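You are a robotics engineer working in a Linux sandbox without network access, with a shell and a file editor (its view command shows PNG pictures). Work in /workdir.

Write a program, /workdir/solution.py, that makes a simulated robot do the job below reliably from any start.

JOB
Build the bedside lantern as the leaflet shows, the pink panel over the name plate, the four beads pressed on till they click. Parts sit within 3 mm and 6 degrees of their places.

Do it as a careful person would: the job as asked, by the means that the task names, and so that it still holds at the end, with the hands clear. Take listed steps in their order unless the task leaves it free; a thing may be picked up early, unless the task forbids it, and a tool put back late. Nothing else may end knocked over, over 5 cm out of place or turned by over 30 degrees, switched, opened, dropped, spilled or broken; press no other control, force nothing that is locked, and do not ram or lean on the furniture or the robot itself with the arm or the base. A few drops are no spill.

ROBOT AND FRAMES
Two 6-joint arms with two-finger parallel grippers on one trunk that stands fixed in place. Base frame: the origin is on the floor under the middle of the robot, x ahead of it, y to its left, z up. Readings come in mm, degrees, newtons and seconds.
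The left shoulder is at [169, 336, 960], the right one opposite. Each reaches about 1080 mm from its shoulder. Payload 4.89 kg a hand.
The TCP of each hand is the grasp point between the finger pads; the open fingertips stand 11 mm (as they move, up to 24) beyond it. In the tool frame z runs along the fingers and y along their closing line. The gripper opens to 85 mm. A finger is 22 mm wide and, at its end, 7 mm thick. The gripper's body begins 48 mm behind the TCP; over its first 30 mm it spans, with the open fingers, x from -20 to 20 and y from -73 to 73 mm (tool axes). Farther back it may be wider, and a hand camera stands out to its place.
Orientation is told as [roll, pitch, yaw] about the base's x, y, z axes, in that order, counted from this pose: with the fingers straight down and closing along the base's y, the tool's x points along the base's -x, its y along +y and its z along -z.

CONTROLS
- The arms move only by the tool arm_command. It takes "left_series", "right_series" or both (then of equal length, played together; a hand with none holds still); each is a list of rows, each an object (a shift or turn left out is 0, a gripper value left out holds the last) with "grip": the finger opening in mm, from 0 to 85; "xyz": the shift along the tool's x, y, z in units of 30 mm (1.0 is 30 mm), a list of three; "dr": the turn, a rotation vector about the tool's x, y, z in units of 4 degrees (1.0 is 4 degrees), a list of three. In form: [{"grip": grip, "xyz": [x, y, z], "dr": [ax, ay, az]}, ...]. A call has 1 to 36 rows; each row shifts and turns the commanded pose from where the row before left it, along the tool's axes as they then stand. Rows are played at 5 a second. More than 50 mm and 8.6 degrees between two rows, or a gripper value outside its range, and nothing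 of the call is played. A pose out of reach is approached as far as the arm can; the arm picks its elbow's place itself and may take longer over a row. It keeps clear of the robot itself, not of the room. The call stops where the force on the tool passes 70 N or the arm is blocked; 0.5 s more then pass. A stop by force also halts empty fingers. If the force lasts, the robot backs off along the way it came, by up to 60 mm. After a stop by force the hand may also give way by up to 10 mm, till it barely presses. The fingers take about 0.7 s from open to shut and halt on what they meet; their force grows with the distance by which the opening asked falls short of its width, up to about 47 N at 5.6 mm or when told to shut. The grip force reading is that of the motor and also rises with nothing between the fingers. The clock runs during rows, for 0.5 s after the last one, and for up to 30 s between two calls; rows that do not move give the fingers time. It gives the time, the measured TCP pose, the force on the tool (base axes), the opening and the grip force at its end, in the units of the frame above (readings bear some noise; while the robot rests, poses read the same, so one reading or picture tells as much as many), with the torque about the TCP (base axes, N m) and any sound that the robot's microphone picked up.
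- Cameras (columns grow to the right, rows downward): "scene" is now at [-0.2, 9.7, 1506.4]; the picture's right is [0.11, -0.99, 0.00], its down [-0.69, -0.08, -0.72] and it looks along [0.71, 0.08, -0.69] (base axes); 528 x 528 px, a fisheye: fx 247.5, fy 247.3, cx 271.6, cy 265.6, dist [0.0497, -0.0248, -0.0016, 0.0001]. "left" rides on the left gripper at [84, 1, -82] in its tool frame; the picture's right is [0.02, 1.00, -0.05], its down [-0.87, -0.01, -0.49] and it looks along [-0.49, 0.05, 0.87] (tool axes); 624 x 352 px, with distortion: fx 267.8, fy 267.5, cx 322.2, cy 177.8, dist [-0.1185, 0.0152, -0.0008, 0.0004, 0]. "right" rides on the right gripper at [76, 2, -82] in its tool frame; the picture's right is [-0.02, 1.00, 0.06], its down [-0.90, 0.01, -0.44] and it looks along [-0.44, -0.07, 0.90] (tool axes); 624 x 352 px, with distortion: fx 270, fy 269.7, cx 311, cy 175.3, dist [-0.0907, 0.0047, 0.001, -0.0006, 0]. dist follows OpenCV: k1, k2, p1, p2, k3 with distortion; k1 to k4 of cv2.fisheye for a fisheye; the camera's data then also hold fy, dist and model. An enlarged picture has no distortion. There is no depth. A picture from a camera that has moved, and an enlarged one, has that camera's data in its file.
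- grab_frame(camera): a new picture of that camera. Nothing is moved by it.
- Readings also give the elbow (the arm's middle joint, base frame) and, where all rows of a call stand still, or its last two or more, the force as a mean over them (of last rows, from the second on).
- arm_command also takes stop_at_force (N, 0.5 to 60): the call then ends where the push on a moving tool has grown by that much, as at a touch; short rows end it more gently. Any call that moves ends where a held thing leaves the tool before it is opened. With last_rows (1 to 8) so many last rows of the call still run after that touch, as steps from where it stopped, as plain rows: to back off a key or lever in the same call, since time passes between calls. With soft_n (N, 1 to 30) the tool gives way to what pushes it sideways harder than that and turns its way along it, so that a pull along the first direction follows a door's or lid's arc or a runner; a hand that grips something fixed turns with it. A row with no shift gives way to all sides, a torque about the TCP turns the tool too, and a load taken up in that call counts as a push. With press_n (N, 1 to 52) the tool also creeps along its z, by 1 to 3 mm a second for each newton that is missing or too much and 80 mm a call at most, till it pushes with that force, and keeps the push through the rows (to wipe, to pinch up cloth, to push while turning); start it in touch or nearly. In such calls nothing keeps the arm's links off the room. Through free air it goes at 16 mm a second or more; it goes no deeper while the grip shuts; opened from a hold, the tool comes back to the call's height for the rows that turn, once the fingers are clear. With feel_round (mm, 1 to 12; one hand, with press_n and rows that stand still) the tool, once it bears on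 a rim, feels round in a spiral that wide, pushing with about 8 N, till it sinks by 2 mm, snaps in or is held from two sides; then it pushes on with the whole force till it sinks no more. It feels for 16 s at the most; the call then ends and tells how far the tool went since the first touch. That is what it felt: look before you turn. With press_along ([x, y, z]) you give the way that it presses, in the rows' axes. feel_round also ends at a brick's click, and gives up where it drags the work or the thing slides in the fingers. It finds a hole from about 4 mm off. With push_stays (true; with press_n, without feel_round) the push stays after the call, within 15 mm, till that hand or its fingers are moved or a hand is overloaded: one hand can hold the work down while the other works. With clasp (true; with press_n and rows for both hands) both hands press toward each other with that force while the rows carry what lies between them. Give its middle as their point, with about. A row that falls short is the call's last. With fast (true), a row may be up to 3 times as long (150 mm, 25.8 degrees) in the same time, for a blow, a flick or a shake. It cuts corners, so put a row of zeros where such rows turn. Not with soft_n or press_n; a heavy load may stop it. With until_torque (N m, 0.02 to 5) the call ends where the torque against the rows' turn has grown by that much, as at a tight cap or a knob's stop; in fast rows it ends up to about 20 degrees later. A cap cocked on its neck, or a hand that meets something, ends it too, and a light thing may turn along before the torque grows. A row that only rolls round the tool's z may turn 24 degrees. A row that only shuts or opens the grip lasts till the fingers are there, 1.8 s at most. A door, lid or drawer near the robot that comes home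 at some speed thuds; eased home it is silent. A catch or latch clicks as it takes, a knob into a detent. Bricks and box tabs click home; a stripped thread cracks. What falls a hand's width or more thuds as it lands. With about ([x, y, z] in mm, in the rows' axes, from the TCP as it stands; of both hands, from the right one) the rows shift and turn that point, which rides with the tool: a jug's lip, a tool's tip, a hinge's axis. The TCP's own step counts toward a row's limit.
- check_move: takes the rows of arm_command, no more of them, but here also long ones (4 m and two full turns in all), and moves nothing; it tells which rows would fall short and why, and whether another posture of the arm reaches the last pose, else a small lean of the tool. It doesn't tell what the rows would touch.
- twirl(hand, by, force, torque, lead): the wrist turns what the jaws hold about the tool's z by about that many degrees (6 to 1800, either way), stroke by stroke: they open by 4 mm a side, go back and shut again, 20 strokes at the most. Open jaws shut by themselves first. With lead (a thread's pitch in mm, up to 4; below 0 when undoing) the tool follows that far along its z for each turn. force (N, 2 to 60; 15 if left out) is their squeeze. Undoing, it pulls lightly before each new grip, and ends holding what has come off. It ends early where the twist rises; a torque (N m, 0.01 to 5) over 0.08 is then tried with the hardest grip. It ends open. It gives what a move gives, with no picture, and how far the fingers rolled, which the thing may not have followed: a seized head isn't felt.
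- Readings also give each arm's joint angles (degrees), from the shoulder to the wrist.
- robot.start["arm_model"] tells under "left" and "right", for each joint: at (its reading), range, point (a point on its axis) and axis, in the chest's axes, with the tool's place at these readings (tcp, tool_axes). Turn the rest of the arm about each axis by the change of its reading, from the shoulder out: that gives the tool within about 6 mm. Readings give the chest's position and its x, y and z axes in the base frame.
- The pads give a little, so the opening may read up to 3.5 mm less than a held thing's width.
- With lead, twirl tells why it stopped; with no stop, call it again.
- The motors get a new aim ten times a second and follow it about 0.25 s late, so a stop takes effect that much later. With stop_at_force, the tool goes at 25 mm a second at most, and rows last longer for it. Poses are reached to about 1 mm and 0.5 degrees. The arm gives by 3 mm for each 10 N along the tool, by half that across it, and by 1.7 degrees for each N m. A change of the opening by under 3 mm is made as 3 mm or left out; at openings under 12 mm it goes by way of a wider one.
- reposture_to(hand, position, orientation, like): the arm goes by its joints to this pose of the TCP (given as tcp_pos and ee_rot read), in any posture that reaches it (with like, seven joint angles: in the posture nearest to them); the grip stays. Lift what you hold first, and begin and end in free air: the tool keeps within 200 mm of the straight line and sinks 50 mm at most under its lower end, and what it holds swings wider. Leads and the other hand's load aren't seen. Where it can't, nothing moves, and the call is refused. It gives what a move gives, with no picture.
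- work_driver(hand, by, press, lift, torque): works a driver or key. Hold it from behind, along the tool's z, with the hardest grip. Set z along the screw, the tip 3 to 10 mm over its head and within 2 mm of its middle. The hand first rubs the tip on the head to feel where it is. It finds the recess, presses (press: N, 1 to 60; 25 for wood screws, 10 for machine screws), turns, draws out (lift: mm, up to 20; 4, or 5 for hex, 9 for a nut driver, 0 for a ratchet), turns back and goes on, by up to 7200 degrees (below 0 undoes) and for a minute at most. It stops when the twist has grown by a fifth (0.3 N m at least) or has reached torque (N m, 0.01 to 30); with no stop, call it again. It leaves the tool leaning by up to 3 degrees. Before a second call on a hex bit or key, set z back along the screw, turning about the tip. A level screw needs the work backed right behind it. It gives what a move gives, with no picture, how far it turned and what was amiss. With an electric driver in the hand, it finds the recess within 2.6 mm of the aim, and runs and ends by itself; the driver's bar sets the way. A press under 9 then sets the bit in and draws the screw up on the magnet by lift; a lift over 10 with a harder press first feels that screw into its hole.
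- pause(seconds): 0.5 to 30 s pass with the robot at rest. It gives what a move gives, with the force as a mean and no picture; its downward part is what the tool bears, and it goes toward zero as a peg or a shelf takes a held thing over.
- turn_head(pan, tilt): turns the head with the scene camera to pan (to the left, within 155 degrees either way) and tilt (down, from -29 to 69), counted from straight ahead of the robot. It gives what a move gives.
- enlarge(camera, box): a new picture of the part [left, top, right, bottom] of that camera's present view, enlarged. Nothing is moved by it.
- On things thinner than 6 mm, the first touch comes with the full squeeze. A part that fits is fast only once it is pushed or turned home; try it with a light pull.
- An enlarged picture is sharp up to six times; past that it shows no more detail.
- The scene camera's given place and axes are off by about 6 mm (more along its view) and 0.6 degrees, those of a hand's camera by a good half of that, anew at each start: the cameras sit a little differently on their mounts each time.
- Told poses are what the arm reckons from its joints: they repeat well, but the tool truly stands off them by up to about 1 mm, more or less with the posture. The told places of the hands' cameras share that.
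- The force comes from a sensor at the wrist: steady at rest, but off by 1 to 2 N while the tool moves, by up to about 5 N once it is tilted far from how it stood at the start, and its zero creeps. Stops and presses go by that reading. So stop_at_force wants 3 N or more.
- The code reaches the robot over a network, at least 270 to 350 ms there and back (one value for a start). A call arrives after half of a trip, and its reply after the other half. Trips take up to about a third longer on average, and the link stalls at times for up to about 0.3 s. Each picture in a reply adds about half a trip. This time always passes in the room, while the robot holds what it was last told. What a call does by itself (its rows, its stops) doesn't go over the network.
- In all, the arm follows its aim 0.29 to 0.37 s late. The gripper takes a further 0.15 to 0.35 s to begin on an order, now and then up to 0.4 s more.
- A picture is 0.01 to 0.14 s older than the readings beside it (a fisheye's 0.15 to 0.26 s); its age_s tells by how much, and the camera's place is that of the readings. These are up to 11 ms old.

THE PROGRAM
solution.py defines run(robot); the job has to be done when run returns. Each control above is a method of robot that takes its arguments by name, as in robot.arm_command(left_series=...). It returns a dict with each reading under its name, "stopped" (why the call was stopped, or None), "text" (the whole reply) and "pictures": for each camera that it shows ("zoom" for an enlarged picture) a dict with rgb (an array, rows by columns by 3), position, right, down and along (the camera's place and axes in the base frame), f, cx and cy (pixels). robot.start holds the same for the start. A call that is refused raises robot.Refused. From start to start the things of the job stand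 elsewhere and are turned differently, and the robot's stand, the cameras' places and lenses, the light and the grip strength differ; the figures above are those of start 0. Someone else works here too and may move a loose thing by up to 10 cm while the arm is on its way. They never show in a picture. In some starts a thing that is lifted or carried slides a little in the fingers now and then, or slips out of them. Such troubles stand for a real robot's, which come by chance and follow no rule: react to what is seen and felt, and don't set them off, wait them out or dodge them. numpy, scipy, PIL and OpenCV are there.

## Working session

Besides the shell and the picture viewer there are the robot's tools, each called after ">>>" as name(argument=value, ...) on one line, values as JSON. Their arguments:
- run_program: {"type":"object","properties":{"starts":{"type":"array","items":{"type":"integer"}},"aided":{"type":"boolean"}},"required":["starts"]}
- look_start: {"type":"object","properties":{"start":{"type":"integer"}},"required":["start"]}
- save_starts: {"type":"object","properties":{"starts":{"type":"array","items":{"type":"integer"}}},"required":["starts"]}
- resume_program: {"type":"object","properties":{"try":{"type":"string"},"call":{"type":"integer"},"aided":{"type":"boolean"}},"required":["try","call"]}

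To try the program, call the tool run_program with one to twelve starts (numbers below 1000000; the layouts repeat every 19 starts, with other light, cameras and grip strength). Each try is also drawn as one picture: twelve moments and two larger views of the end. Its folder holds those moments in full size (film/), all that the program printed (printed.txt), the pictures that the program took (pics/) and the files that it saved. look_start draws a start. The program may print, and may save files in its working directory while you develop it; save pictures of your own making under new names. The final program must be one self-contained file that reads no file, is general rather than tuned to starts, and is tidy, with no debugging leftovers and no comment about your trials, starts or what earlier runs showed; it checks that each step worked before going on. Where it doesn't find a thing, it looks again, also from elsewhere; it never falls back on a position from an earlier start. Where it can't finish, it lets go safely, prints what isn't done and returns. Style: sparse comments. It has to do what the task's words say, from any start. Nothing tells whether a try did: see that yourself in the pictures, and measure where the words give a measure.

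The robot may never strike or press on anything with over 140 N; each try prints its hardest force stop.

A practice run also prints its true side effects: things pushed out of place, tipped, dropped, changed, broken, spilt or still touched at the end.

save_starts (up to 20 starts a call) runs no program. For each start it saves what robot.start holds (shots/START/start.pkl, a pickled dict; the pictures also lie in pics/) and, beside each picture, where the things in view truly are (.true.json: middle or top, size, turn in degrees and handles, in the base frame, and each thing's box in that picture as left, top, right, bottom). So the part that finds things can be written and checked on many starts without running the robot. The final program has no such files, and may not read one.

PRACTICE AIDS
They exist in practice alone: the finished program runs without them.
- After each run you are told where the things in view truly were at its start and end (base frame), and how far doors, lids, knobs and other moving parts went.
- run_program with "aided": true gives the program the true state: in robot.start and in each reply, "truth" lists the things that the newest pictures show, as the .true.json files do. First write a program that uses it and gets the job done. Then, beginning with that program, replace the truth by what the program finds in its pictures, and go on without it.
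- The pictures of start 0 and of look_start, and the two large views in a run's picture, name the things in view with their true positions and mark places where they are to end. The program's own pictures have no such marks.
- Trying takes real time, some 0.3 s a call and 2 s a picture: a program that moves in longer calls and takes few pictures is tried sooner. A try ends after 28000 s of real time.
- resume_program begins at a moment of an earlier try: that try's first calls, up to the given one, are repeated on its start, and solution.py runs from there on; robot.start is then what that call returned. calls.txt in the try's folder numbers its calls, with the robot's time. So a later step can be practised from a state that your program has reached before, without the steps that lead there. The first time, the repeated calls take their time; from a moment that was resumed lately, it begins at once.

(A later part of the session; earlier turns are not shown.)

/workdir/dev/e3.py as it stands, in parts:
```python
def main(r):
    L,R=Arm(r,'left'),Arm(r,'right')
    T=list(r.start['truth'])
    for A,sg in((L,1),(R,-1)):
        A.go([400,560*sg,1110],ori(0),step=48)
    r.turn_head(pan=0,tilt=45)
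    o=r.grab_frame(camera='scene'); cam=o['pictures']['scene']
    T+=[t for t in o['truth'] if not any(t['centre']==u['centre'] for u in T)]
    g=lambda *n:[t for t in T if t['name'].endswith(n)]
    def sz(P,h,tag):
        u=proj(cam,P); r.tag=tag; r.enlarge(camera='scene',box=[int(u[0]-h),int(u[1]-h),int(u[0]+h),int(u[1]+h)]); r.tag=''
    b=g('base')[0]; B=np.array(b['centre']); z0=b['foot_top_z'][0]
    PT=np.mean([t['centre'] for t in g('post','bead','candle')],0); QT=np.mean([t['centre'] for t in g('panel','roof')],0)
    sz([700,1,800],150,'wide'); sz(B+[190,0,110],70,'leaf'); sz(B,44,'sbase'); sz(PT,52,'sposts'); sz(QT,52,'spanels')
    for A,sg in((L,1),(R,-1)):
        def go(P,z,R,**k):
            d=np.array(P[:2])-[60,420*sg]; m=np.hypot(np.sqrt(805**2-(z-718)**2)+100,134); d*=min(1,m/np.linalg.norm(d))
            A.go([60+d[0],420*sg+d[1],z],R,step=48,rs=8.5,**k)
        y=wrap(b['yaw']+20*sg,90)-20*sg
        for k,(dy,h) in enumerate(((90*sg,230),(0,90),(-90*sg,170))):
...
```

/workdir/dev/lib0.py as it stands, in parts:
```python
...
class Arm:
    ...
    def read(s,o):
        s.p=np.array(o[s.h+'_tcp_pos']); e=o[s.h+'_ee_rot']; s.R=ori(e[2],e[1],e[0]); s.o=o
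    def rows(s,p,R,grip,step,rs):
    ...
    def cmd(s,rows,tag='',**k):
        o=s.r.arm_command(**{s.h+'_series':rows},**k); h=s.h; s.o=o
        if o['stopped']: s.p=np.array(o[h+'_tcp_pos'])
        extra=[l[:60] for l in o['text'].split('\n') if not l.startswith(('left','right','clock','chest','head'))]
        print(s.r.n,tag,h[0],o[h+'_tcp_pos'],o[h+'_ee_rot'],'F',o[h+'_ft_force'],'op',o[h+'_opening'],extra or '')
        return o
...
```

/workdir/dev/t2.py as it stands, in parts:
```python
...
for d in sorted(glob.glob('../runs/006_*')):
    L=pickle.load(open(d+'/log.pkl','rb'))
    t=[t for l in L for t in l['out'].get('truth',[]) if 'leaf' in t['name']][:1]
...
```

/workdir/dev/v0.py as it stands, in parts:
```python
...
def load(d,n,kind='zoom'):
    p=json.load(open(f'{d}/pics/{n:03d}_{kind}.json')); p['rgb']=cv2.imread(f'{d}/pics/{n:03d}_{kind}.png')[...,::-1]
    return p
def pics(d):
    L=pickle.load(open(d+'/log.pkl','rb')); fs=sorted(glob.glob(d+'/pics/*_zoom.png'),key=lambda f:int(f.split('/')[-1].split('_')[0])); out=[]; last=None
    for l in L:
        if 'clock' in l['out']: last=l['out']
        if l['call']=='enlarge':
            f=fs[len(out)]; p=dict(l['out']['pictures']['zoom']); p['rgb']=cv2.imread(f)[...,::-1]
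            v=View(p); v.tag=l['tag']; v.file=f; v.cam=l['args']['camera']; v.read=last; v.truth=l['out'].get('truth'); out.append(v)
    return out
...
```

View /workdir/m.jpg

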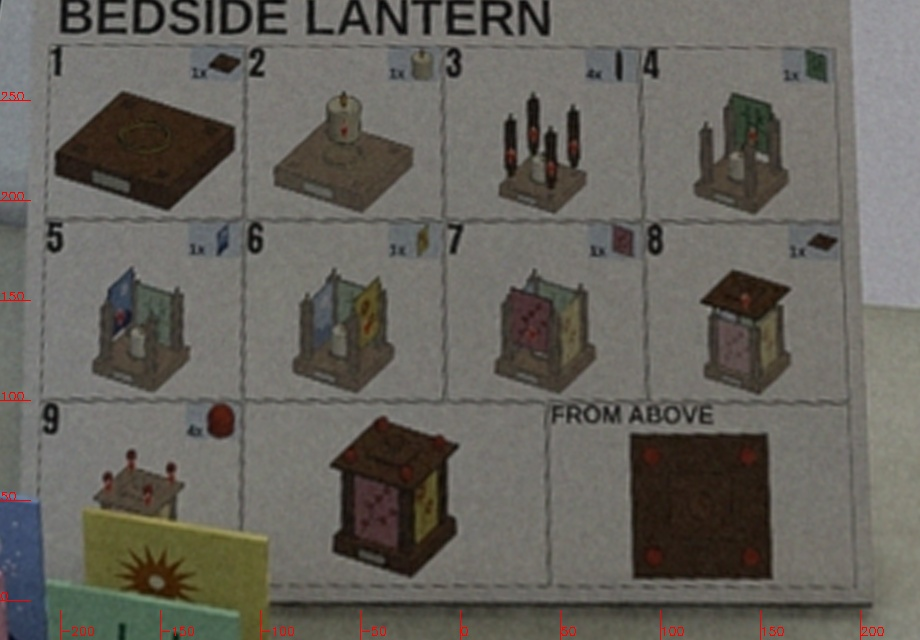

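```bash
cd /workdir/dev; cat > t3.py <<'E'
from v0 import *
ims=[]
def grey(v):
    p=v.rgb[::4,::4].reshape(-1,3); g=np.ones(3)
    for t in(.35,.2,.15):
        q=p/g; m=(np.ptp(q,axis=1)<t*q.max(1))&(q.max(1)>70)&(p.max(1)<245); g=np.median(p[m]/p[m].mean(1,keepdims=True),0)
    return g
def hsv(c): h=cv2.cvtColor(np.float32([[c]])/255,cv2.COLOR_RGB2HSV)[0,0]; return '%3d %2d %2d|'%(h[0],h[1]*100,h[2]*100)
for d in sorted(glob.glob('../runs/006_*')):
    V=pics(d)
    print(d[-2:],' '.join(v.cam[0]+':%d,%d'%tuple((grey(v)[[0,2]]/grey(v)[1]*100)) for v in V if v.tag!='fing'))
    for v in V:
        if v.tag=='over': ims.append(cv2.resize(v.rgb[...,::-1],None,fx=.6,fy=.6,interpolation=cv2.INTER_AREA))
cv2.imwrite('../m.jpg',np.vstack([np.hstack(ims[i:i+4]) for i in range(0,20,4)]))
E
python3 t3.py
```

```text
20 s:98,97 s:100,92 s:103,91 s:100,91 s:103,91 l:105,87 l:105,87 l:105,87 l:103,87 l:102,88 l:102,87 r:104,89 r:103,89 r:105,88 r:104,89 r:104,89
21 s:102,96 s:104,94 s:104,88 s:102,92 s:105,89 l:98,92 l:98,91 l:98,91 l:97,93 l:95,95 l:98,94 r:100,90 r:100,92 r:101,90 r:101,92 r:101,93
22 s:99,88 s:100,87 s:101,78 s:98,82 s:102,80 l:100,78 l:100,78 l:100,78 l:97,82 l:96,83 l:98,84 r:98,81 r:97,83 r:98,80 r:98,84 r:98,83
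23 s:99,101 s:100,97 s:100,90 s:101,90 s:99,93 l:106,87 l:107,87 l:106,86 l:106,90 l:104,93 r:102,85 r:102,85 r:102,87 r:103,87 r:103,86 r:104,87
24 s:105,105 s:105,106 s:110,100 s:111,101 s:108,101 l:112,96 l:112,97 l:112,96 l:109,97 l:108,97 r:116,95 r:116,96 r:116,95 r:117,96 r:117,96 r:118,95
25 s:104,92 s:106,91 s:108,82 s:105,86 s:108,84 l:98,89 l:98,88 l:98,88 l:96,90 l:95,92 l:97,94 r:106,86 r:106,87 r:106,85 r:106,88 r:106,87
27 s:99,95 s:101,94 s:102,88 s:100,90 s:102,88 l:98,92 l:98,92 l:99,91 l:96,94 l:96,94 l:97,95 r:104,87 r:104,87 r:103,88 r:104,88 r:104,88
28 s:104,92 s:105,91 s:108,89 s:104,89 s:108,89 l:103,93 l:103,93 l:103,93 l:101,94 l:99,94 l:100,93 r:105,90 r:104,91 r:105,90 r:105,91 r:105,91
38 s:93,92 s:94,92 s:97,88 s:97,88 s:94,89 l:95,87 l:95,86 l:95,87 l:93,86 l:92,87 r:93,86 r:94,86 r:93,85 r:94,85 r:95,85 r:95,85
45 s:95,94 s:97,88 s:97,83 s:98,84 s:94,86 l:97,84 l:98,84 l:98,84 l:97,84 l:95,87 r:98,84 r:99,85 r:98,84 r:99,85 r:100,85 r:102,85[ WARN:0@5.141] global loadsave.cpp:1063 imwrite_ Unsupported depth image for selected encoder is fallbacked to CV_8U.
```

View /workdir/m.jpg

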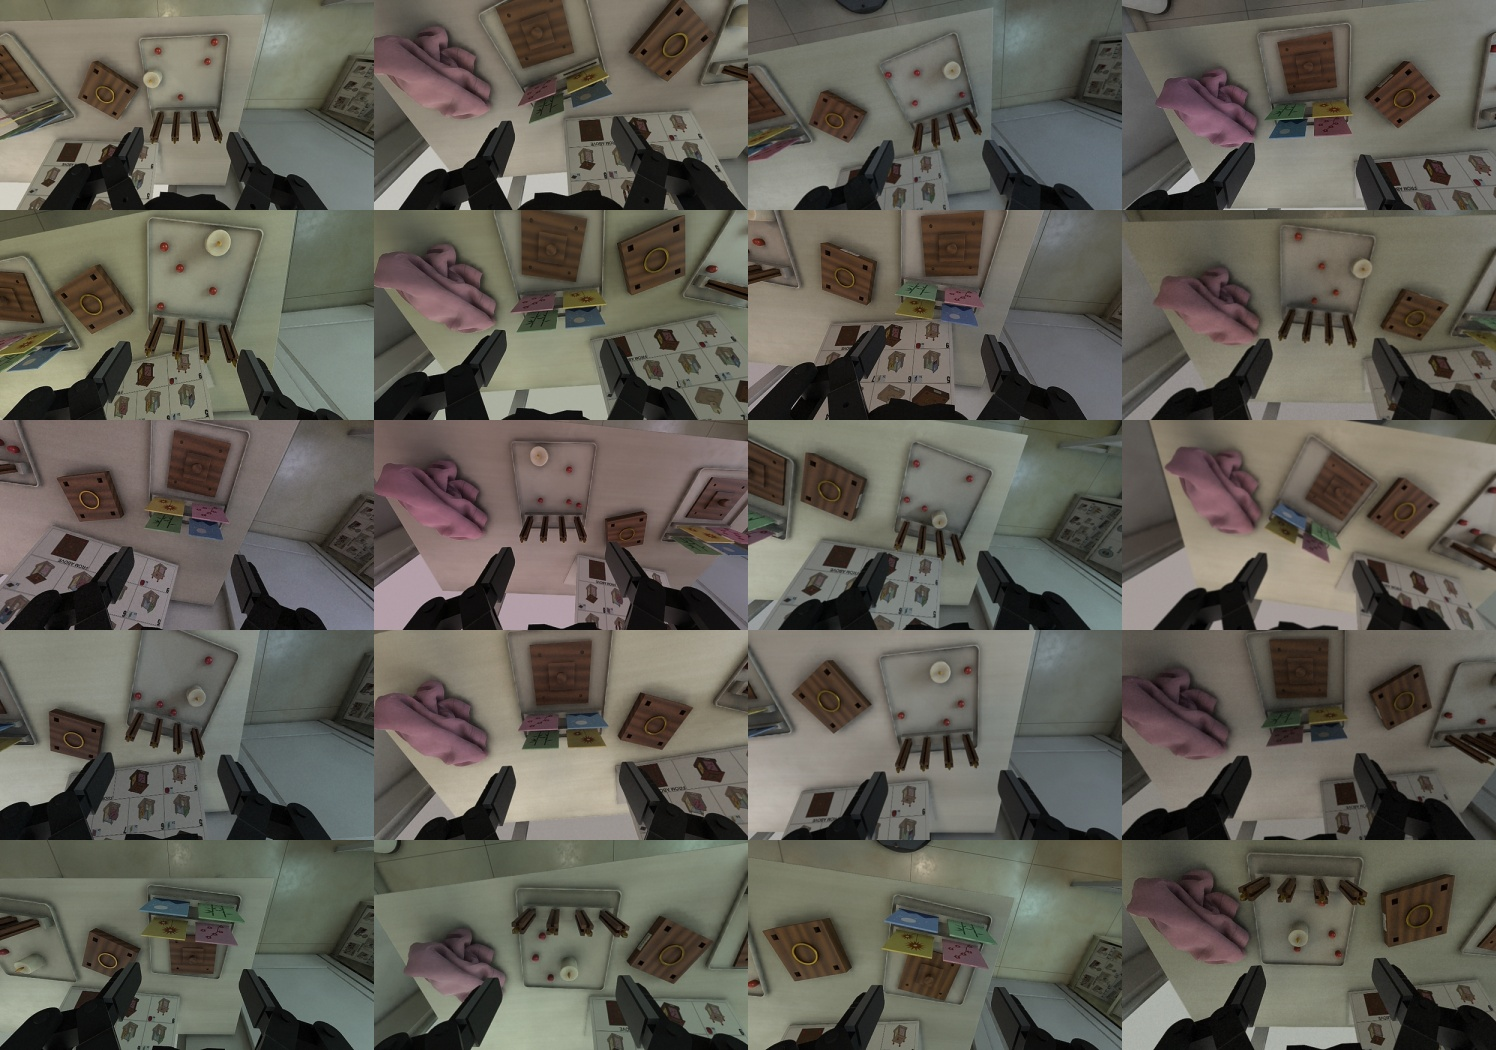

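```bash
cd /workdir/dev; cat > t4.py <<'E'
from v0 import *
def grey(v):
    p=v.rgb[::4,::4].reshape(-1,3); g=np.ones(3)
    for t in(.35,.2,.15):
        q=p/g; m=(np.ptp(q,axis=1)<t*q.max(1))&(q.max(1)>70)&(p.max(1)<245); g=np.median(p[m]/p[m].mean(1,keepdims=True),0)
    return g
rows=[]
for d in sorted(glob.glob('../runs/006_*')):
    V=pics(d); G={}
    for v in V:
        if v.tag in('sbase','cal') and v.cam not in G: G[v.cam]=grey(v)
    H=np.zeros((100,360))
    for v in V:
        if v.tag in('cal','post','candle','panel','sposts','spanels'):
            h=cv2.cvtColor(cv2.GaussianBlur((v.rgb/G[v.cam]).astype(np.float32),(0,0),.8)/255,cv2.COLOR_RGB2HSV).reshape(-1,3); h=h[h[:,2]>.15]
            H+=np.histogram2d(h[:,1],(h[:,0]+90)%360,bins=[100,360],range=[[0,1],[0,360]])[0]
    im=cv2.applyColorMap((np.log1p(H)/8*255).clip(0,255).astype(np.uint8),cv2.COLORMAP_INFERNO)
    im=cv2.resize(im,None,fx=2,fy=2,interpolation=0)
    for h in range(-60,270,30): cv2.putText(im,str(h),((h+90)*2,195),0,.35,(255,255,255)); im[::4,(h+90)*2]=150
    im[::40,::4]=200
    rows.append(im)
cv2.imwrite('../m.jpg',np.vstack([np.hstack(rows[i:i+2]) for i in range(0,10,2)]))
E
python3 t4.py
```

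```text
(no output)
```

View /workdir/m.jpg

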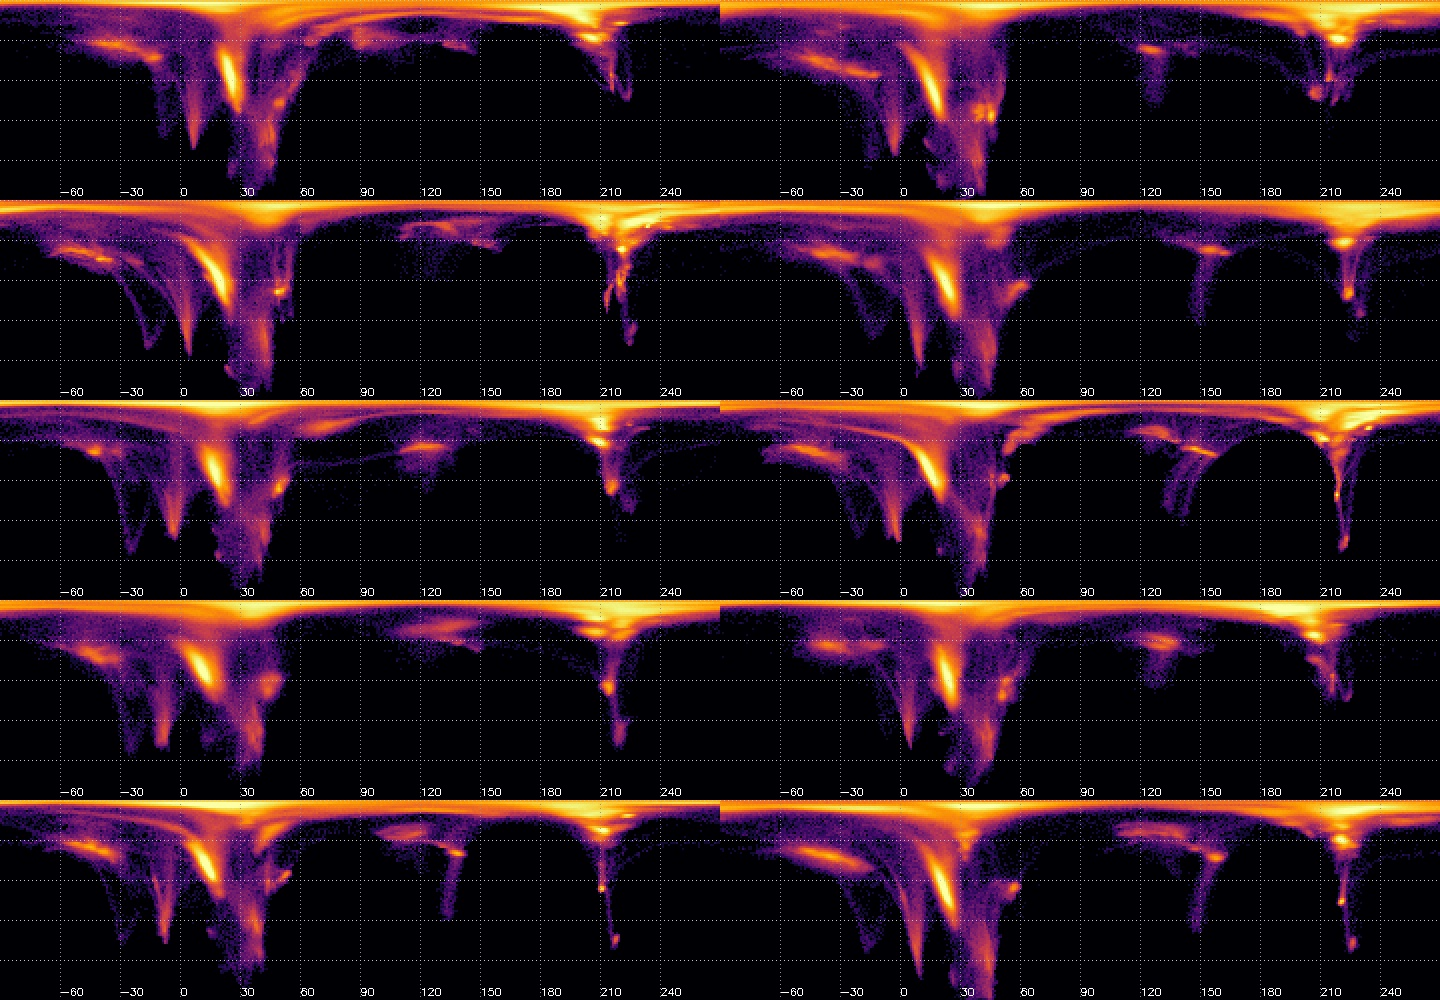

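```bash
cd /workdir; mkdir -p src; cat > src/a_geom.py <<'E'
"""Builds the bedside lantern as its leaflet shows.

Poses are 4x4 matrices in the robot's base frame (mm, degrees). A part's origin is the middle of
its foot. A hand's frame has its origin at the TCP, z toward the wrist and the camera on the -x side.
"""
import itertools

import cv2
import numpy as np
from numpy.linalg import inv, norm
from scipy.ndimage import gaussian_filter1d
from scipy.optimize import minimize
from scipy.spatial import ConvexHull
from scipy.spatial.transform import Rotation

# The kit's measures at its nominal size; the actual size is measured on the base.
BASE_HALF, BASE_TOP, PITCH = 66.0, 28.0, 48.0
TENON, POST_TOP, PIN_TIP = 18.0, 134.0, 150.5
PANEL_HALF, PANEL_TOP = 42.5, 112.0
ROOF_HALF, ROOF_PLATE, ROOF_TOP = 69.0, 8.0, 32.0
CANDLE_BODY, CANDLE_TOP, BEAD_TOP = 46.0, 66.0, 18.5
TRAY_FLOOR = 4.0
CORNERS = ((1, 1), (-1, 1), (-1, -1), (1, -1))
PANELS = ("blue", "green", "yellow", "pink")

# Least hue, greatest hue and least saturation, with the wood's hue set to 20 degrees.
COLOURS = {
    "wood": (4, 32, 0.24), "brass": (31, 62, 0.52), "red": (-14, 9, 0.42),
    "pink": (-65, -4, 0.15), "yellow": (38, 70, 0.3), "green": (80, 175, 0.13),
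    "blue": (190, 245, 0.25),
}


# Geometry

def pose(x=0.0, y=0.0, z=0.0, roll=0.0, pitch=0.0, yaw=0.0):
    angles = np.radians([roll, pitch, yaw])
    (cr, cp, cy), (sr, sp, sy) = np.cos(angles), np.sin(angles)
    return np.array([[cy * cp, cy * sp * sr - sy * cr, cy * sp * cr + sy * sr, x],
                     [sy * cp, sy * sp * sr + cy * cr, sy * sp * cr - cy * sr, y],
                     [-sp, cp * sr, cp * cr, z],
                     [0, 0, 0, 1.0]])


def scaling(factor):
    return np.diag([factor, factor, factor, 1.0])


def apply(T, points):
    return np.asarray(points, float) @ T[:3, :3].T + T[:3, 3]


def raised(T, height):
    return pose(z=height) @ T


def wrap(angle, period=360.0):
    return (angle + period / 2) % period - period / 2


def heading(vector):
    return float(np.degrees(np.arctan2(vector[1], vector[0])))


def yaw_of(T):
    return heading((T[0, 0] + T[1, 1], T[1, 0] - T[0, 1]))


def tilt_of(T):
    return float(np.degrees(np.arccos(np.clip(T[2, 2], -1, 1))))


def turn_vector(T):
    return Rotation.from_matrix(T[:3, :3]).as_rotvec(degrees=True)


def gap(A, B):
    return float(norm(A[:3, 3] - B[:3, 3]))


def box(xs, ys, zs):
    return np.array(list(itertools.product(xs, ys, zs)), float)


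def slab(half, low, high):
    return box((-half, half), (-half, half), (low, high))


def lathe(*profile):
    a = np.linspace(0, 2 * np.pi, 28, endpoint=False)
    return np.vstack([np.c_[r * np.cos(a), r * np.sin(a), np.full_like(a, z)] for r, z in profile])


class Solid:
    """A convex piece of a model or, given a normal, the flat mouth of a hole in that colour."""

    def __init__(self, points, colour=None, weight=1.0, normal=None, dark=False):
        self.points = np.asarray(points, float)
        self.colour, self.weight, self.dark = colour, weight, dark
        self.normal = None if normal is None else np.asarray(normal, float)
        self.centre = self.points.mean(0)
        self.radius = norm(self.points - self.centre, axis=1).max()
        if normal is None:
            self.planes = np.unique(ConvexHull(self.points).equations.round(6), axis=0)

    def hides(self, eye, points, margin):
        rays = points - eye
        nearest = np.clip(rays @ (self.centre - eye) / (rays * rays).sum(1), 0, 1)
        hidden = norm(eye + rays * nearest[:, None] - self.centre, axis=1) < self.radius + margin
        if hidden.any():
            start = self.planes[:, :3] @ eye + self.planes[:, 3] - margin
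            rate = rays[hidden] @ self.planes[:, :3].T + 1e-9
            cross = -start / rate
            enter = np.where(rate < 0, cross, 0).max(1)
            hidden[hidden] = enter < np.where(rate > 0, cross, 1).min(1)
        return hidden


def part_model(kind, size):
    def solid(points, *args, **kwargs):
        return Solid(points * size, *args, **kwargs)

    up = (0, 0, 1)
    corners = [np.array([x * PITCH, y * PITCH, 0]) for x, y in CORNERS]
    if kind == "base":
        return [solid(slab(BASE_HALF, 0, BASE_TOP), "wood"),
                solid(lathe((26.6, BASE_TOP), (26.6, BASE_TOP + 5.7)), "brass", 0.5),
                *(solid(slab(6.2, BASE_TOP, BASE_TOP) + c, "wood", 2, up, True) for c in corners)]
    if kind == "candle":
        return [solid(lathe((21, 0), (22, 1), (22, CANDLE_BODY - 1), (21, CANDLE_BODY)), "wax", 0.3),
                solid(lathe((1.5, 48), (4.5, 54), (0.7, CANDLE_TOP)), "flame", 2)]
    if kind == "post":
        groove = box((8.8,), (-2.6, 2.6), (TENON, POST_TOP))
        faces = [pose(yaw=a) for a in (0, 90, 180, 270)]
        return [solid(slab(8.9, TENON, POST_TOP), "wood"),
                solid(lathe((3, POST_TOP), (3, PIN_TIP - 5), (1, PIN_TIP)), "brass", 3),
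                solid(np.vstack([slab(4.4, 0, 0), slab(5.9, 3, TENON)]), "wood"),
                *(solid(apply(F, groove), "wood", 0.5, F[:3, 0], True) for F in faces)]
    if kind == "roof":
        return [solid(slab(ROOF_HALF, 0, ROOF_PLATE), "wood"),
                solid(slab(29, ROOF_PLATE, 14)),
                solid(lathe((12, 14), (12, 28), (4, ROOF_TOP))),
                *(solid(lathe((3.8, ROOF_PLATE)) + c, "wood", 0.5, up) for c in corners)]
    if kind == "bead":
        return [solid(lathe((8, 0), (9, 1), (9, 12), (8, 15), (5.5, 17.3), (1, BEAD_TOP)), "red")]
    return [solid(box((-PANEL_HALF, PANEL_HALF), (-1.5, 1.5), (0, PANEL_TOP)), kind)]


def tip_length(opening):
    """How far the fingertips stand beyond the TCP."""
    return np.sqrt(57.15 ** 2 - (opening / 2 - 5.5) ** 2) - 33.0


def finger_model(opening):
    y, z = opening / 2, -tip_length(opening)
    pieces = [box((-11, 11), (y, y + 7.4), (z, z + 37.5)),
              box((-8, 8), (y + 7, y + 14), (z + 7, z + 45)),
              np.vstack([box((-19.5, 19.5), (y + 1.5, y + 14), (z + 39,)),
                         box((-19.5, 19.5), (y + 31,), (z + 50,)),
                         box((-19.5, 19.5), (7, 54 + y * 0.45), (82,))])]
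    return [Solid(p * (1, side, 1)) for p in pieces for side in (1, -1)]
E
cat > src/b_vision.py <<'E'


# Vision

def camera_pose(picture):
    T = np.eye(4)
    left, _, right = np.linalg.svd(np.c_[picture["right"], picture["down"], picture["along"]])
    T[:3, :3], T[:3, 3] = left @ right, picture["position"]
    return T


def ramp(values, middle, width):
    return np.clip((values - middle) / width + 0.5, 0, 1)


def sample(image, pixels):
    """The image's values at an array of pixel positions; zero outside."""
    flat = np.clip(pixels.reshape(-1, 2), -9, 9999).astype(np.float32)
    padded = np.pad(flat, ((0, 1024 - len(flat) % 1024), (0, 0))).reshape(-1, 1024, 2)
    values = cv2.remap(image, padded, None, cv2.INTER_LINEAR)
    return values.reshape(-1, *image.shape[2:])[:len(flat)].reshape(pixels.shape[:-1] + image.shape[2:])


class View:
    """An undistorted picture with its camera's pose and the bodies that stand in front of it."""

    def __init__(self, picture, camera, blockers=()):
        self.picture, self.camera, self.blockers = picture, camera, list(blockers)
        self.told = camera_pose(picture)
        self.focal, self.middle = picture["f"], np.array([picture["cx"], picture["cy"]])
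        self.extent = np.array(picture["rgb"].shape[1::-1])
        self.refresh()

    def refresh(self):
        self.pose = self.told @ self.camera.correction
        self.eye, self.inverse = self.pose[:3, 3], inv(self.pose)
        self.rgb = (self.picture["rgb"] / self.camera.gains).astype(np.float32)
        self.hsv = cv2.cvtColor(cv2.GaussianBlur(self.rgb, (0, 0), 0.8) / 255, cv2.COLOR_RGB2HSV)
        self.masks = {}

    def project(self, points):
        local = apply(self.inverse, points)
        return self.middle + self.focal * local[..., :2] / np.maximum(local[..., 2:], 5.0)

    def on_level(self, pixels, height):
        rays = np.c_[(pixels - self.middle) / self.focal, np.ones(len(pixels))] @ self.pose[:3, :3].T
        return self.eye + rays * ((height - self.eye[2]) / np.minimum(rays[:, 2:], -1e-3))

    def shows(self, pixels):
        return ((pixels > 4) & (pixels < self.extent - 5)).all(-1)

    def pixel_size(self, points):
        return np.maximum(apply(self.inverse, points)[..., 2], 5.0) / self.focal

    def mask(self, colour):
        """How well each pixel fits a colour, from 0 to 1."""
        if colour not in self.masks:
            hue, saturation, value = np.moveaxis(self.hsv, 2, 0)
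            if colour == "wax":
                mask = ramp(-saturation, -0.33, 0.1) * ramp(value, 0.18, 0.1)
            elif colour == "pad":
                mask = ramp(-value, -0.5, 0.2) * (1 - self.mask("wood"))
            elif colour == "flame":
                mask = ramp(-abs(wrap(hue - self.camera.hue_shift - 40)), -17, 6) * ramp(saturation, 0.5, 0.15)
            else:
                low, high, least = COLOURS[colour]
                off = abs(wrap(hue - self.camera.hue_shift - (low + high) / 2))
                mask = ramp(-off, (low - high) / 2, 6) * ramp(saturation, least, least / 3)
                mask *= ramp(saturation * value, 0.04, 0.03)
            self.masks[colour] = mask.astype(np.float32)
        return self.masks[colour]

    def colour_at(self, colour, points):
        return sample(self.mask(colour), self.project(points))


class Outline:
    """Points on the visible contours of a model, in the model's frame."""

    def __init__(self, view, model, T, blockers=(), spacing=5.0):
        self.view, self.model = view, model
        eye = apply(inv(T), view.eye)
        points, tangents, owners = [np.zeros((0, 3))], [np.zeros((0, 3))], [np.zeros(0, int)]
        for index, solid in enumerate(model):
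            if solid.colour is None or not self.faces(solid, eye):
                continue
            pixels = view.project(apply(T, solid.points)).astype(np.float32)
            ring = cv2.convexHull(pixels, returnPoints=False)[:, 0]
            ring = ring if solid.normal is None else ring[::-1]
            after = np.roll(ring, -1)
            lengths = norm(pixels[after] - pixels[ring], axis=1) + 1e-6
            ends = np.cumsum(lengths)
            count = int(np.clip(ends[-1] / spacing, 12, 900 / spacing))
            along = (np.arange(count) + 0.5) / count * ends[-1]
            side = np.searchsorted(ends, along)
            steps = solid.points[after[side]] - solid.points[ring[side]]
            found = solid.points[after[side]] - steps * ((ends[side] - along) / lengths[side])[:, None]
            free = np.ones(count, bool)
            for other in model:
                if other is not solid and other.normal is None:
                    free &= ~other.hides(eye, found, -0.25)
            points.append(found[free])
            tangents.append(steps[free] / (norm(steps[free], axis=1, keepdims=True) + 1e-9))
            owners.append(np.full(free.sum(), index))
        points, tangents, owners = np.vstack(points), np.vstack(tangents), np.concatenate(owners)
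        weights = np.array([solid.weight for solid in model])[owners]
        world = apply(T, points)
        seen = view.shows(view.project(world))
        for other_model, other_pose in [*view.blockers, *blockers]:
            back = inv(other_pose)
            for solid in other_model:
                if solid.normal is None and seen.any():
                    seen[seen] = ~solid.hides(apply(back, view.eye), apply(back, world[seen]), 0.8)
        self.visible = weights[seen].sum() / max(weights.sum(), 1e-6)
        self.points, self.tangents = points[seen], tangents[seen]
        self.owners, self.weights = owners[seen], weights[seen]
        outward = np.cross(self.tangents, self.points - eye)
        self.outward = outward / (norm(outward, axis=1, keepdims=True) + 1e-9)

    @staticmethod
    def faces(solid, eye):
        if solid.normal is None:
            return True
        sight = eye - solid.centre
        return sight[2] > 0 if solid.normal[2] else sight @ solid.normal > 0.8 * norm(sight[:2]) + 15

    def scores(self, poses, depth):
        """For each pose: how well the model's colours fill the contour and end at it."""
        total, weight = np.zeros(len(poses)), 1e-6
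        for index, solid in enumerate(self.model):
            own = self.owners == index
            if solid.normal is not None or solid.colour == "wax" or not own.any():
                continue
            for sign in (1, -1):
                points = self.points[own] - sign * depth * self.outward[own]
                world = points @ poses[:, :3, :3].transpose(0, 2, 1) + poses[:, None, :3, 3]
                total += sign * solid.weight * self.view.colour_at(solid.colour, world).sum(1)
            weight += solid.weight * own.sum()
        return total / weight

    def snap(self, T, reach):
        """Finds the picture's edge across the contour at each point, within reach (mm)."""
        view, world = self.view, apply(T, self.points)
        pixels = view.project(world)
        along = view.project(apply(T, self.points + 0.1 * self.tangents)) - pixels
        along /= norm(along, axis=1, keepdims=True) + 1e-9
        self.across = np.c_[along[:, 1], -along[:, 0]]
        self.grain = view.pixel_size(world)
        self.span = np.clip(reach / self.grain, 2.5, 70)
        steps = np.arange(-int(self.span.max()) - 6, int(self.span.max()) + 7)
        line = pixels[:, None] + self.across[:, None] * steps[:, None]
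        profile = np.mean([sample(view.rgb, line + k * along[:, None]) for k in (-2, -1, 0, 1, 2)], 0)
        slope = gaussian_filter1d(profile, 1.0, axis=1, order=1)
        strength = norm(slope, axis=2) * view.shows(line)
        fitness = np.zeros_like(strength)
        for index, solid in enumerate(self.model):
            own = self.owners == index
            if own.any():
                colour = sample(view.mask(solid.colour), line[own])
                inside = np.maximum(np.roll(colour, 2, 1), np.roll(colour, 4, 1))
                if solid.dark:
                    fitness[own] = inside * (slope[own].sum(2) < 0)
                elif solid.normal is not None or solid.colour in ("wax", "pad"):
                    fitness[own] = inside
                else:
                    fitness[own] = inside * (1 - 0.8 * np.roll(colour, -3, 1))
        peak = (strength >= np.roll(strength, 1, 1)) & (strength > np.roll(strength, -1, 1))
        quality = np.sqrt(np.clip(strength - 1.2, 0, 25)) * fitness * peak
        near = np.clip(1 - 0.5 * (steps / self.span[:, None]) ** 2, 0, 1) * (abs(steps) <= self.span[:, None])
        rows, best = np.arange(len(pixels)), (quality * near)[:, 1:-1].argmax(1) + 1
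        before, top, after = (strength[rows, best + k] for k in (-1, 0, 1))
        shift = np.clip(0.5 * (before - after) / np.minimum(before - 2 * top + after, -1e-6), -1, 1)
        self.edges = pixels + self.across * (steps[best] + shift)[:, None]
        self.trust = np.clip(quality[rows, best] / 1.8, 0, 1) * (near[rows, best] > 0)

    def misses(self, T):
        return ((self.view.project(apply(T, self.points)) - self.edges) * self.across).sum(1)

    def support(self, T, owner=None):
        """The share of the visible contour, or of one solid's, that lies on a fitting edge."""
        own = self.weights * (1 if owner is None else self.owners == owner)
        if np.count_nonzero(own) < 4:
            return 0.0
        close = abs(self.misses(T)) < np.maximum(1.2, 0.5 / self.grain)
        return float((close * self.trust) @ own / own.sum())


def fit(items, spread, reach=5.0):
    """Fits numbers, each within about its spread of zero, so that the models meet their edges.

    An item is (view, model, function from the numbers to the model's pose, blockers).
    Gives the numbers and the items' outlines.
    """
    spread = np.asarray(spread, float)
    x, free = np.zeros(len(spread)), np.flatnonzero(spread)
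    for distance in (reach, 0.7 * reach, 0.4 * reach, min(0.25 * reach, 1.5), 0.6):
        outlines = [Outline(view, model, place(x), blockers) for view, model, place, blockers in items]
        used = [(o, item[2]) for o, item in zip(outlines, items) if len(o.points)]
        if not used:
            break
        for outline, place in used:
            outline.snap(place(x), distance)

        def misses(numbers):
            return np.concatenate([o.misses(place(numbers)) for o, place in used])

        trust = np.concatenate([o.trust * o.weights for o, _ in used])
        span = np.concatenate([o.span for o, _ in used])
        noise = np.concatenate([np.maximum(1.0, 0.25 / o.grain) for o, _ in used])
        start = misses(x)
        slopes = np.array([misses(x + 0.01 * spread * (np.arange(len(x)) == i)) - start for i in free]).T * 100
        step = np.zeros(len(free))
        for tolerance in (1, 0.5, 0.3, 0.2, 0.15, 0.15):
            weight = trust / noise ** 2 / (1 + ((start + slopes @ step) / (0.3 + tolerance * span)) ** 2)
            step = -np.linalg.solve(slopes.T @ (slopes * weight[:, None]) + np.eye(len(free)),
                                    slopes.T @ (start * weight) + x[free] / spread[free])
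        x[free] += step * spread[free]
    return x, outlines
E
cat > dev/off.py <<'E'
import sys,glob,pickle,json,time
for _f in sorted(glob.glob('/workdir/src/[a-y]_*.py')): exec(compile(open(_f).read(),_f,'exec'))
np.set_printoptions(precision=2,suppress=True,linewidth=170)
class Cam:
    def __init__(s): s.correction=np.eye(4); s.gains=np.ones(3); s.hue_shift=0
def balance0(v):
    p=v.picture['rgb'][::4,::4].reshape(-1,3).astype(float); g=np.ones(3)
    for t in(.35,.2,.15):
        q=p/g; m=(np.ptp(q,axis=1)<t*q.max(1))&(q.max(1)>70)&(p.max(1)<245); g=np.median(p[m]/p[m].mean(1,keepdims=True),0)
    v.camera.gains=g/[1.025,1.02,.955]; v.refresh()
    h=v.hsv.reshape(-1,3); m=(h[:,0]<34)&(h[:,1]>.3)&(h[:,1]<.6)&(h[:,2]>.15); v.camera.hue_shift=np.median(h[m,0])-20; v.refresh()
def pics(d):
    L=pickle.load(open(d+'/log.pkl','rb')); fs=sorted(glob.glob(d+'/pics/*_zoom.png'),key=lambda f:int(f.split('/')[-1].split('_')[0])); out=[]; last=None
    cams={c:Cam() for c in('left','right','scene')}
    for l in L:
        if 'clock' in l['out']: last=l['out']
        if l['call']=='enlarge':
            f=fs[len(out)]; p=dict(l['out']['pictures']['zoom']); p['rgb']=cv2.imread(f)[...,::-1]
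            c=l['args']['camera']; v=View(p,cams[c]); v.tag=l['tag']; v.file=f; v.name=c; v.read=last; v.truth=l['out'].get('truth'); out.append(v)
            if c!='scene':
                v.H=pose(*last[c+'_tcp_pos'],*last[c+'_ee_rot']); v.op=last[c+'_opening']; v.blockers=[(finger_model(v.op),v.H)]
    done=set()
    for v in out:
        if v.name not in done and v.tag in('sbase','cal','base0','posts','bead'): balance0(v); done.add(v.name)
    for v in out: v.refresh()
    return out
def truth(d):
    L=pickle.load(open(d+'/log.pkl','rb')); T=[]
    for l in L:
        for t in l['out'].get('truth',[]):
            if not any(u['name']==t['name'] and norm(np.subtract(u['centre'],t['centre']))<5 for u in T): T.append(t)
    return T
def tp(t): return pose(t['centre'][0],t['centre'][1],t['foot_top_z'][0],yaw=t['yaw'])
def draw(v,ots,sc=1):
    im=cv2.resize(np.ascontiguousarray(v.rgb[...,::-1]*1.25).clip(0,255).astype(np.uint8),None,fx=sc,fy=sc,interpolation=cv2.INTER_CUBIC)
    for o,T in ots:
        if not len(o.points): continue
        ok=(abs(o.misses(T))<np.maximum(1.2,.5/o.grain))*o.trust if hasattr(o,'edges') else np.ones(len(o.points))
        for u,k in zip(v.project(apply(T,o.points)),ok):
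            if abs(u).max()<3000: cv2.circle(im,tuple((((u+.5)*sc-.5)*16).astype(int).tolist()),14,(0,255,0) if k>.6 else (0,255,255) if k>.15 else (255,0,255),-1,cv2.LINE_AA,shift=4)
    return im
def show(ims,n=3,sc=1):
    ims=[cv2.resize(i,None,fx=sc,fy=sc,interpolation=cv2.INTER_AREA) for i in ims]
    h=max(i.shape[0] for i in ims); w=max(i.shape[1] for i in ims)
    ims=[np.pad(i,((0,h-i.shape[0]),(0,w-i.shape[1]),(0,0))) for i in ims]
    while len(ims)%n: ims.append(ims[0]*0)
    cv2.imwrite('/workdir/m.jpg',np.vstack([np.hstack(ims[i:i+n]) for i in range(0,len(ims),n)]),[1,90])
E
cat > dev/t5.py <<'E'
from off import *
ims=[]
for d in sorted(glob.glob('../runs/006_*')):
    V=pics(d); b=[t for t in truth(d) if t['name'].endswith('base')][0]; s=b['size'][0]/132; B=tp(b); M=part_model('base',s)
    for h in('left','right'):
        vs=[v for v in V if v.name==h and v.tag=='cal']; t=time.time()
        pl=lambda v:(lambda x:v.told@inv(pose(*x[:6]))@inv(v.told)@B@pose(*x[6:9],yaw=x[9])@scaling(1+x[10]))
        x,O=fit([(v,M,pl(v),[]) for v in vs],[3,3,4,.4,.4,.4,5,5,5,3,.03],10)
        vs[0].camera.correction=pose(*x[:6]); t=time.time()-t
        for v in V:
            if v.name==h: v.refresh()
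        fs=[v for v in V if v.name==h and v.tag=='fing']
        for v in fs: v.blockers=[]
        PM=[Solid(box((-11,-10.9),(-7.4,7.4),(-24,13.5)),'pad')]
        pf=lambda v:(lambda y:v.H@pose(-11+y[0],y[1],-24+y[2])@np.diag([1,1+y[3]/7.4,1+y[4]/37.5,1])@pose(11,0,24))
        y,F=fit([(v,PM,pf(v),[]) for v in fs],[0,3,4,.2,1],6)
        print(d[-2:],h[0],x[:10],'%.1f'%(132*s*(1+x[10])-b['size'][0]),np.array([o.support(pl(v)(x)) for o,v in zip(O,vs)]),'%.2fs'%t,y[1:],'dz %.2f'%(x[8]-y[2]))
        if d[-2:] in('20','23','27'): ims+=[draw(vs[1],[(O[1],B@pose(*x[6:9],yaw=x[9])@scaling(1+x[10]))]),draw(fs[0],[(F[0],pf(fs[0])(y))])]
show(ims,4,.7)
E
cd dev; python3 t5.py
```

```text
20 l [-2.8  -1.28 -3.2   0.16 -0.19  0.02 -0.26 -0.98 -2.95 -0.07] -0.5 [0.02 0.04 0.01] 0.07s [ 0.38 -1.11 -1.59 -1.78] dz -1.84
20 r [-0.88  0.36 -0.64 -0.13  0.05  0.06 -0.34  0.32 -1.31 -0.28] 0.2 [0.37 0.6  0.47] 0.08s [ 0.3   1.79 -1.49 -2.67] dz -3.10
21 l [-1.    1.45  1.52 -0.12 -0.2  -0.05 -0.22  0.02  0.63 -0.39] -0.5 [0.02 0.06 0.02] 0.07s [ 0.54  0.83 -1.63 -0.04] dz -0.21
21 r [-0.49  2.34  3.1   0.24  0.18  0.07  0.19  0.11  2.44 -0.48] -0.2 [0.47 0.22 0.51] 0.07s [ 0.03  0.91 -1.49  1.87] dz 1.53
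22 l [ 2.89  0.35  0.64 -0.24  0.28  0.06 -0.22  0.43  1.34 -0.  ] -0.1 [0.02 0.15 0.01] 0.08s [ 0.14  4.35 -1.55 -3.49] dz -3.01
22 r [ 0.76 -1.98 -2.16  0.12  0.39  0.19 -0.    0.4  -0.15 -0.21] 0.2 [0.01 0.01 0.01] 0.08s [ 1.01  3.75 -1.55 -3.38] dz -3.91
23 l [ 3.76 -0.07 -1.6   0.07  0.01 -0.16  0.24 -0.13 -1.09  0.19] -0.9 [0.09 0.22 0.18] 0.07s [ 0.49  0.84 -1.82 -1.53] dz -1.93
23 r [-0.07  0.17 -0.   -0.08 -0.35 -0.15  0.22  0.32 -0.33  0.43] -0.3 [0.38 0.36 0.41] 0.07s [ 0.75 -1.05 -1.47  0.83] dz 0.72
24 l [-1.1  -0.83 -0.73 -0.27 -0.19 -0.04 -0.77 -0.4  -0.13 -0.25] -0.5 [0.25 0.44 0.44] 0.07s [-0.21  3.15 -1.42 -3.42] dz -3.28
24 r [-3.22  3.19  4.6  -0.34 -0.27 -0.03 -0.34  0.08  1.89 -0.95] -0.5 [0.01 0.   0.  ] 0.07s [ 1.28 -2.67 -1.48  3.74] dz 4.56
25 l [-2.44 -0.69 -0.68  0.01 -0.1   0.05  0.16 -0.23  0.22 -0.51] 0.4 [0.3  0.36 0.3 ] 0.07s [ 0.88  1.56 -1.76 -1.34] dz -1.34
25 r [ 0.95 -2.21 -3.52 -0.02  0.24  0.05  0.16 -0.43 -2.51 -0.75] 0.6 [0.02 0.24 0.04] 0.07s [-0.01  1.1  -1.53 -3.  ] dz -3.61
27 l [-1.81  1.2  -0.58 -0.47  0.18  0.16  0.1  -0.31 -1.92  0.27] -0.2 [0.24 0.26 0.26] 0.07s [-0.09 -1.05 -1.67 -0.39] dz -0.87
27 r [-0.86  0.12 -0.88 -0.12  0.28  0.22 -0.53 -0.03 -1.04  0.56] 0.3 [0.33 0.96 0.56] 0.07s [-0.32 -4.07 -1.72  4.21] dz 3.03
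28 l [ 1.42 -0.31 -1.04 -0.05 -0.1  -0.1   0.06 -0.06 -1.04  0.02] -0.6 [0.69 0.63 0.61] 0.07s [ 0.66  1.85 -1.71 -2.52] dz -2.90
28 r [-2.49  1.6   1.3  -0.59  0.04  0.09 -0.18 -0.04  0.2   0.09] -0.2 [0.01 0.01 0.01] 0.07s [-0.18  0.67 -1.3  -0.25] dz -0.47
38 l [ 0.86  3.52  4.46  0.37 -0.03 -0.09 -1.07 -1.21  1.22 -0.39] -0.6 [0.19 0.21 0.4 ] 0.07s [ 0.01  5.38 -1.61 -3.39] dz -4.17
38 r [ 1.54  2.73  2.37  0.4  -0.45  0.05 -0.38  0.12  0.42 -0.26] -0.5 [0.26 0.31 0.58] 0.07s [ 0.04  4.17 -1.68 -3.04] dz -3.75
45 l [ 2.06  1.33  0.33  0.04  0.04 -0.07 -0.28 -0.15 -1.47 -0.36] -0.4 [0.06 0.05 0.07] 0.08s [ 0.62  1.16 -1.46 -3.4 ] dz -2.63
45 r [-1.04  0.09  0.46 -0.17 -0.08 -0.01 -0.54 -0.48  0.02 -0.43] -0.1 [0.09 0.28 0.2 ] 0.07s [ 0.3   2.42 -1.38 -2.33] dz -2.40
```

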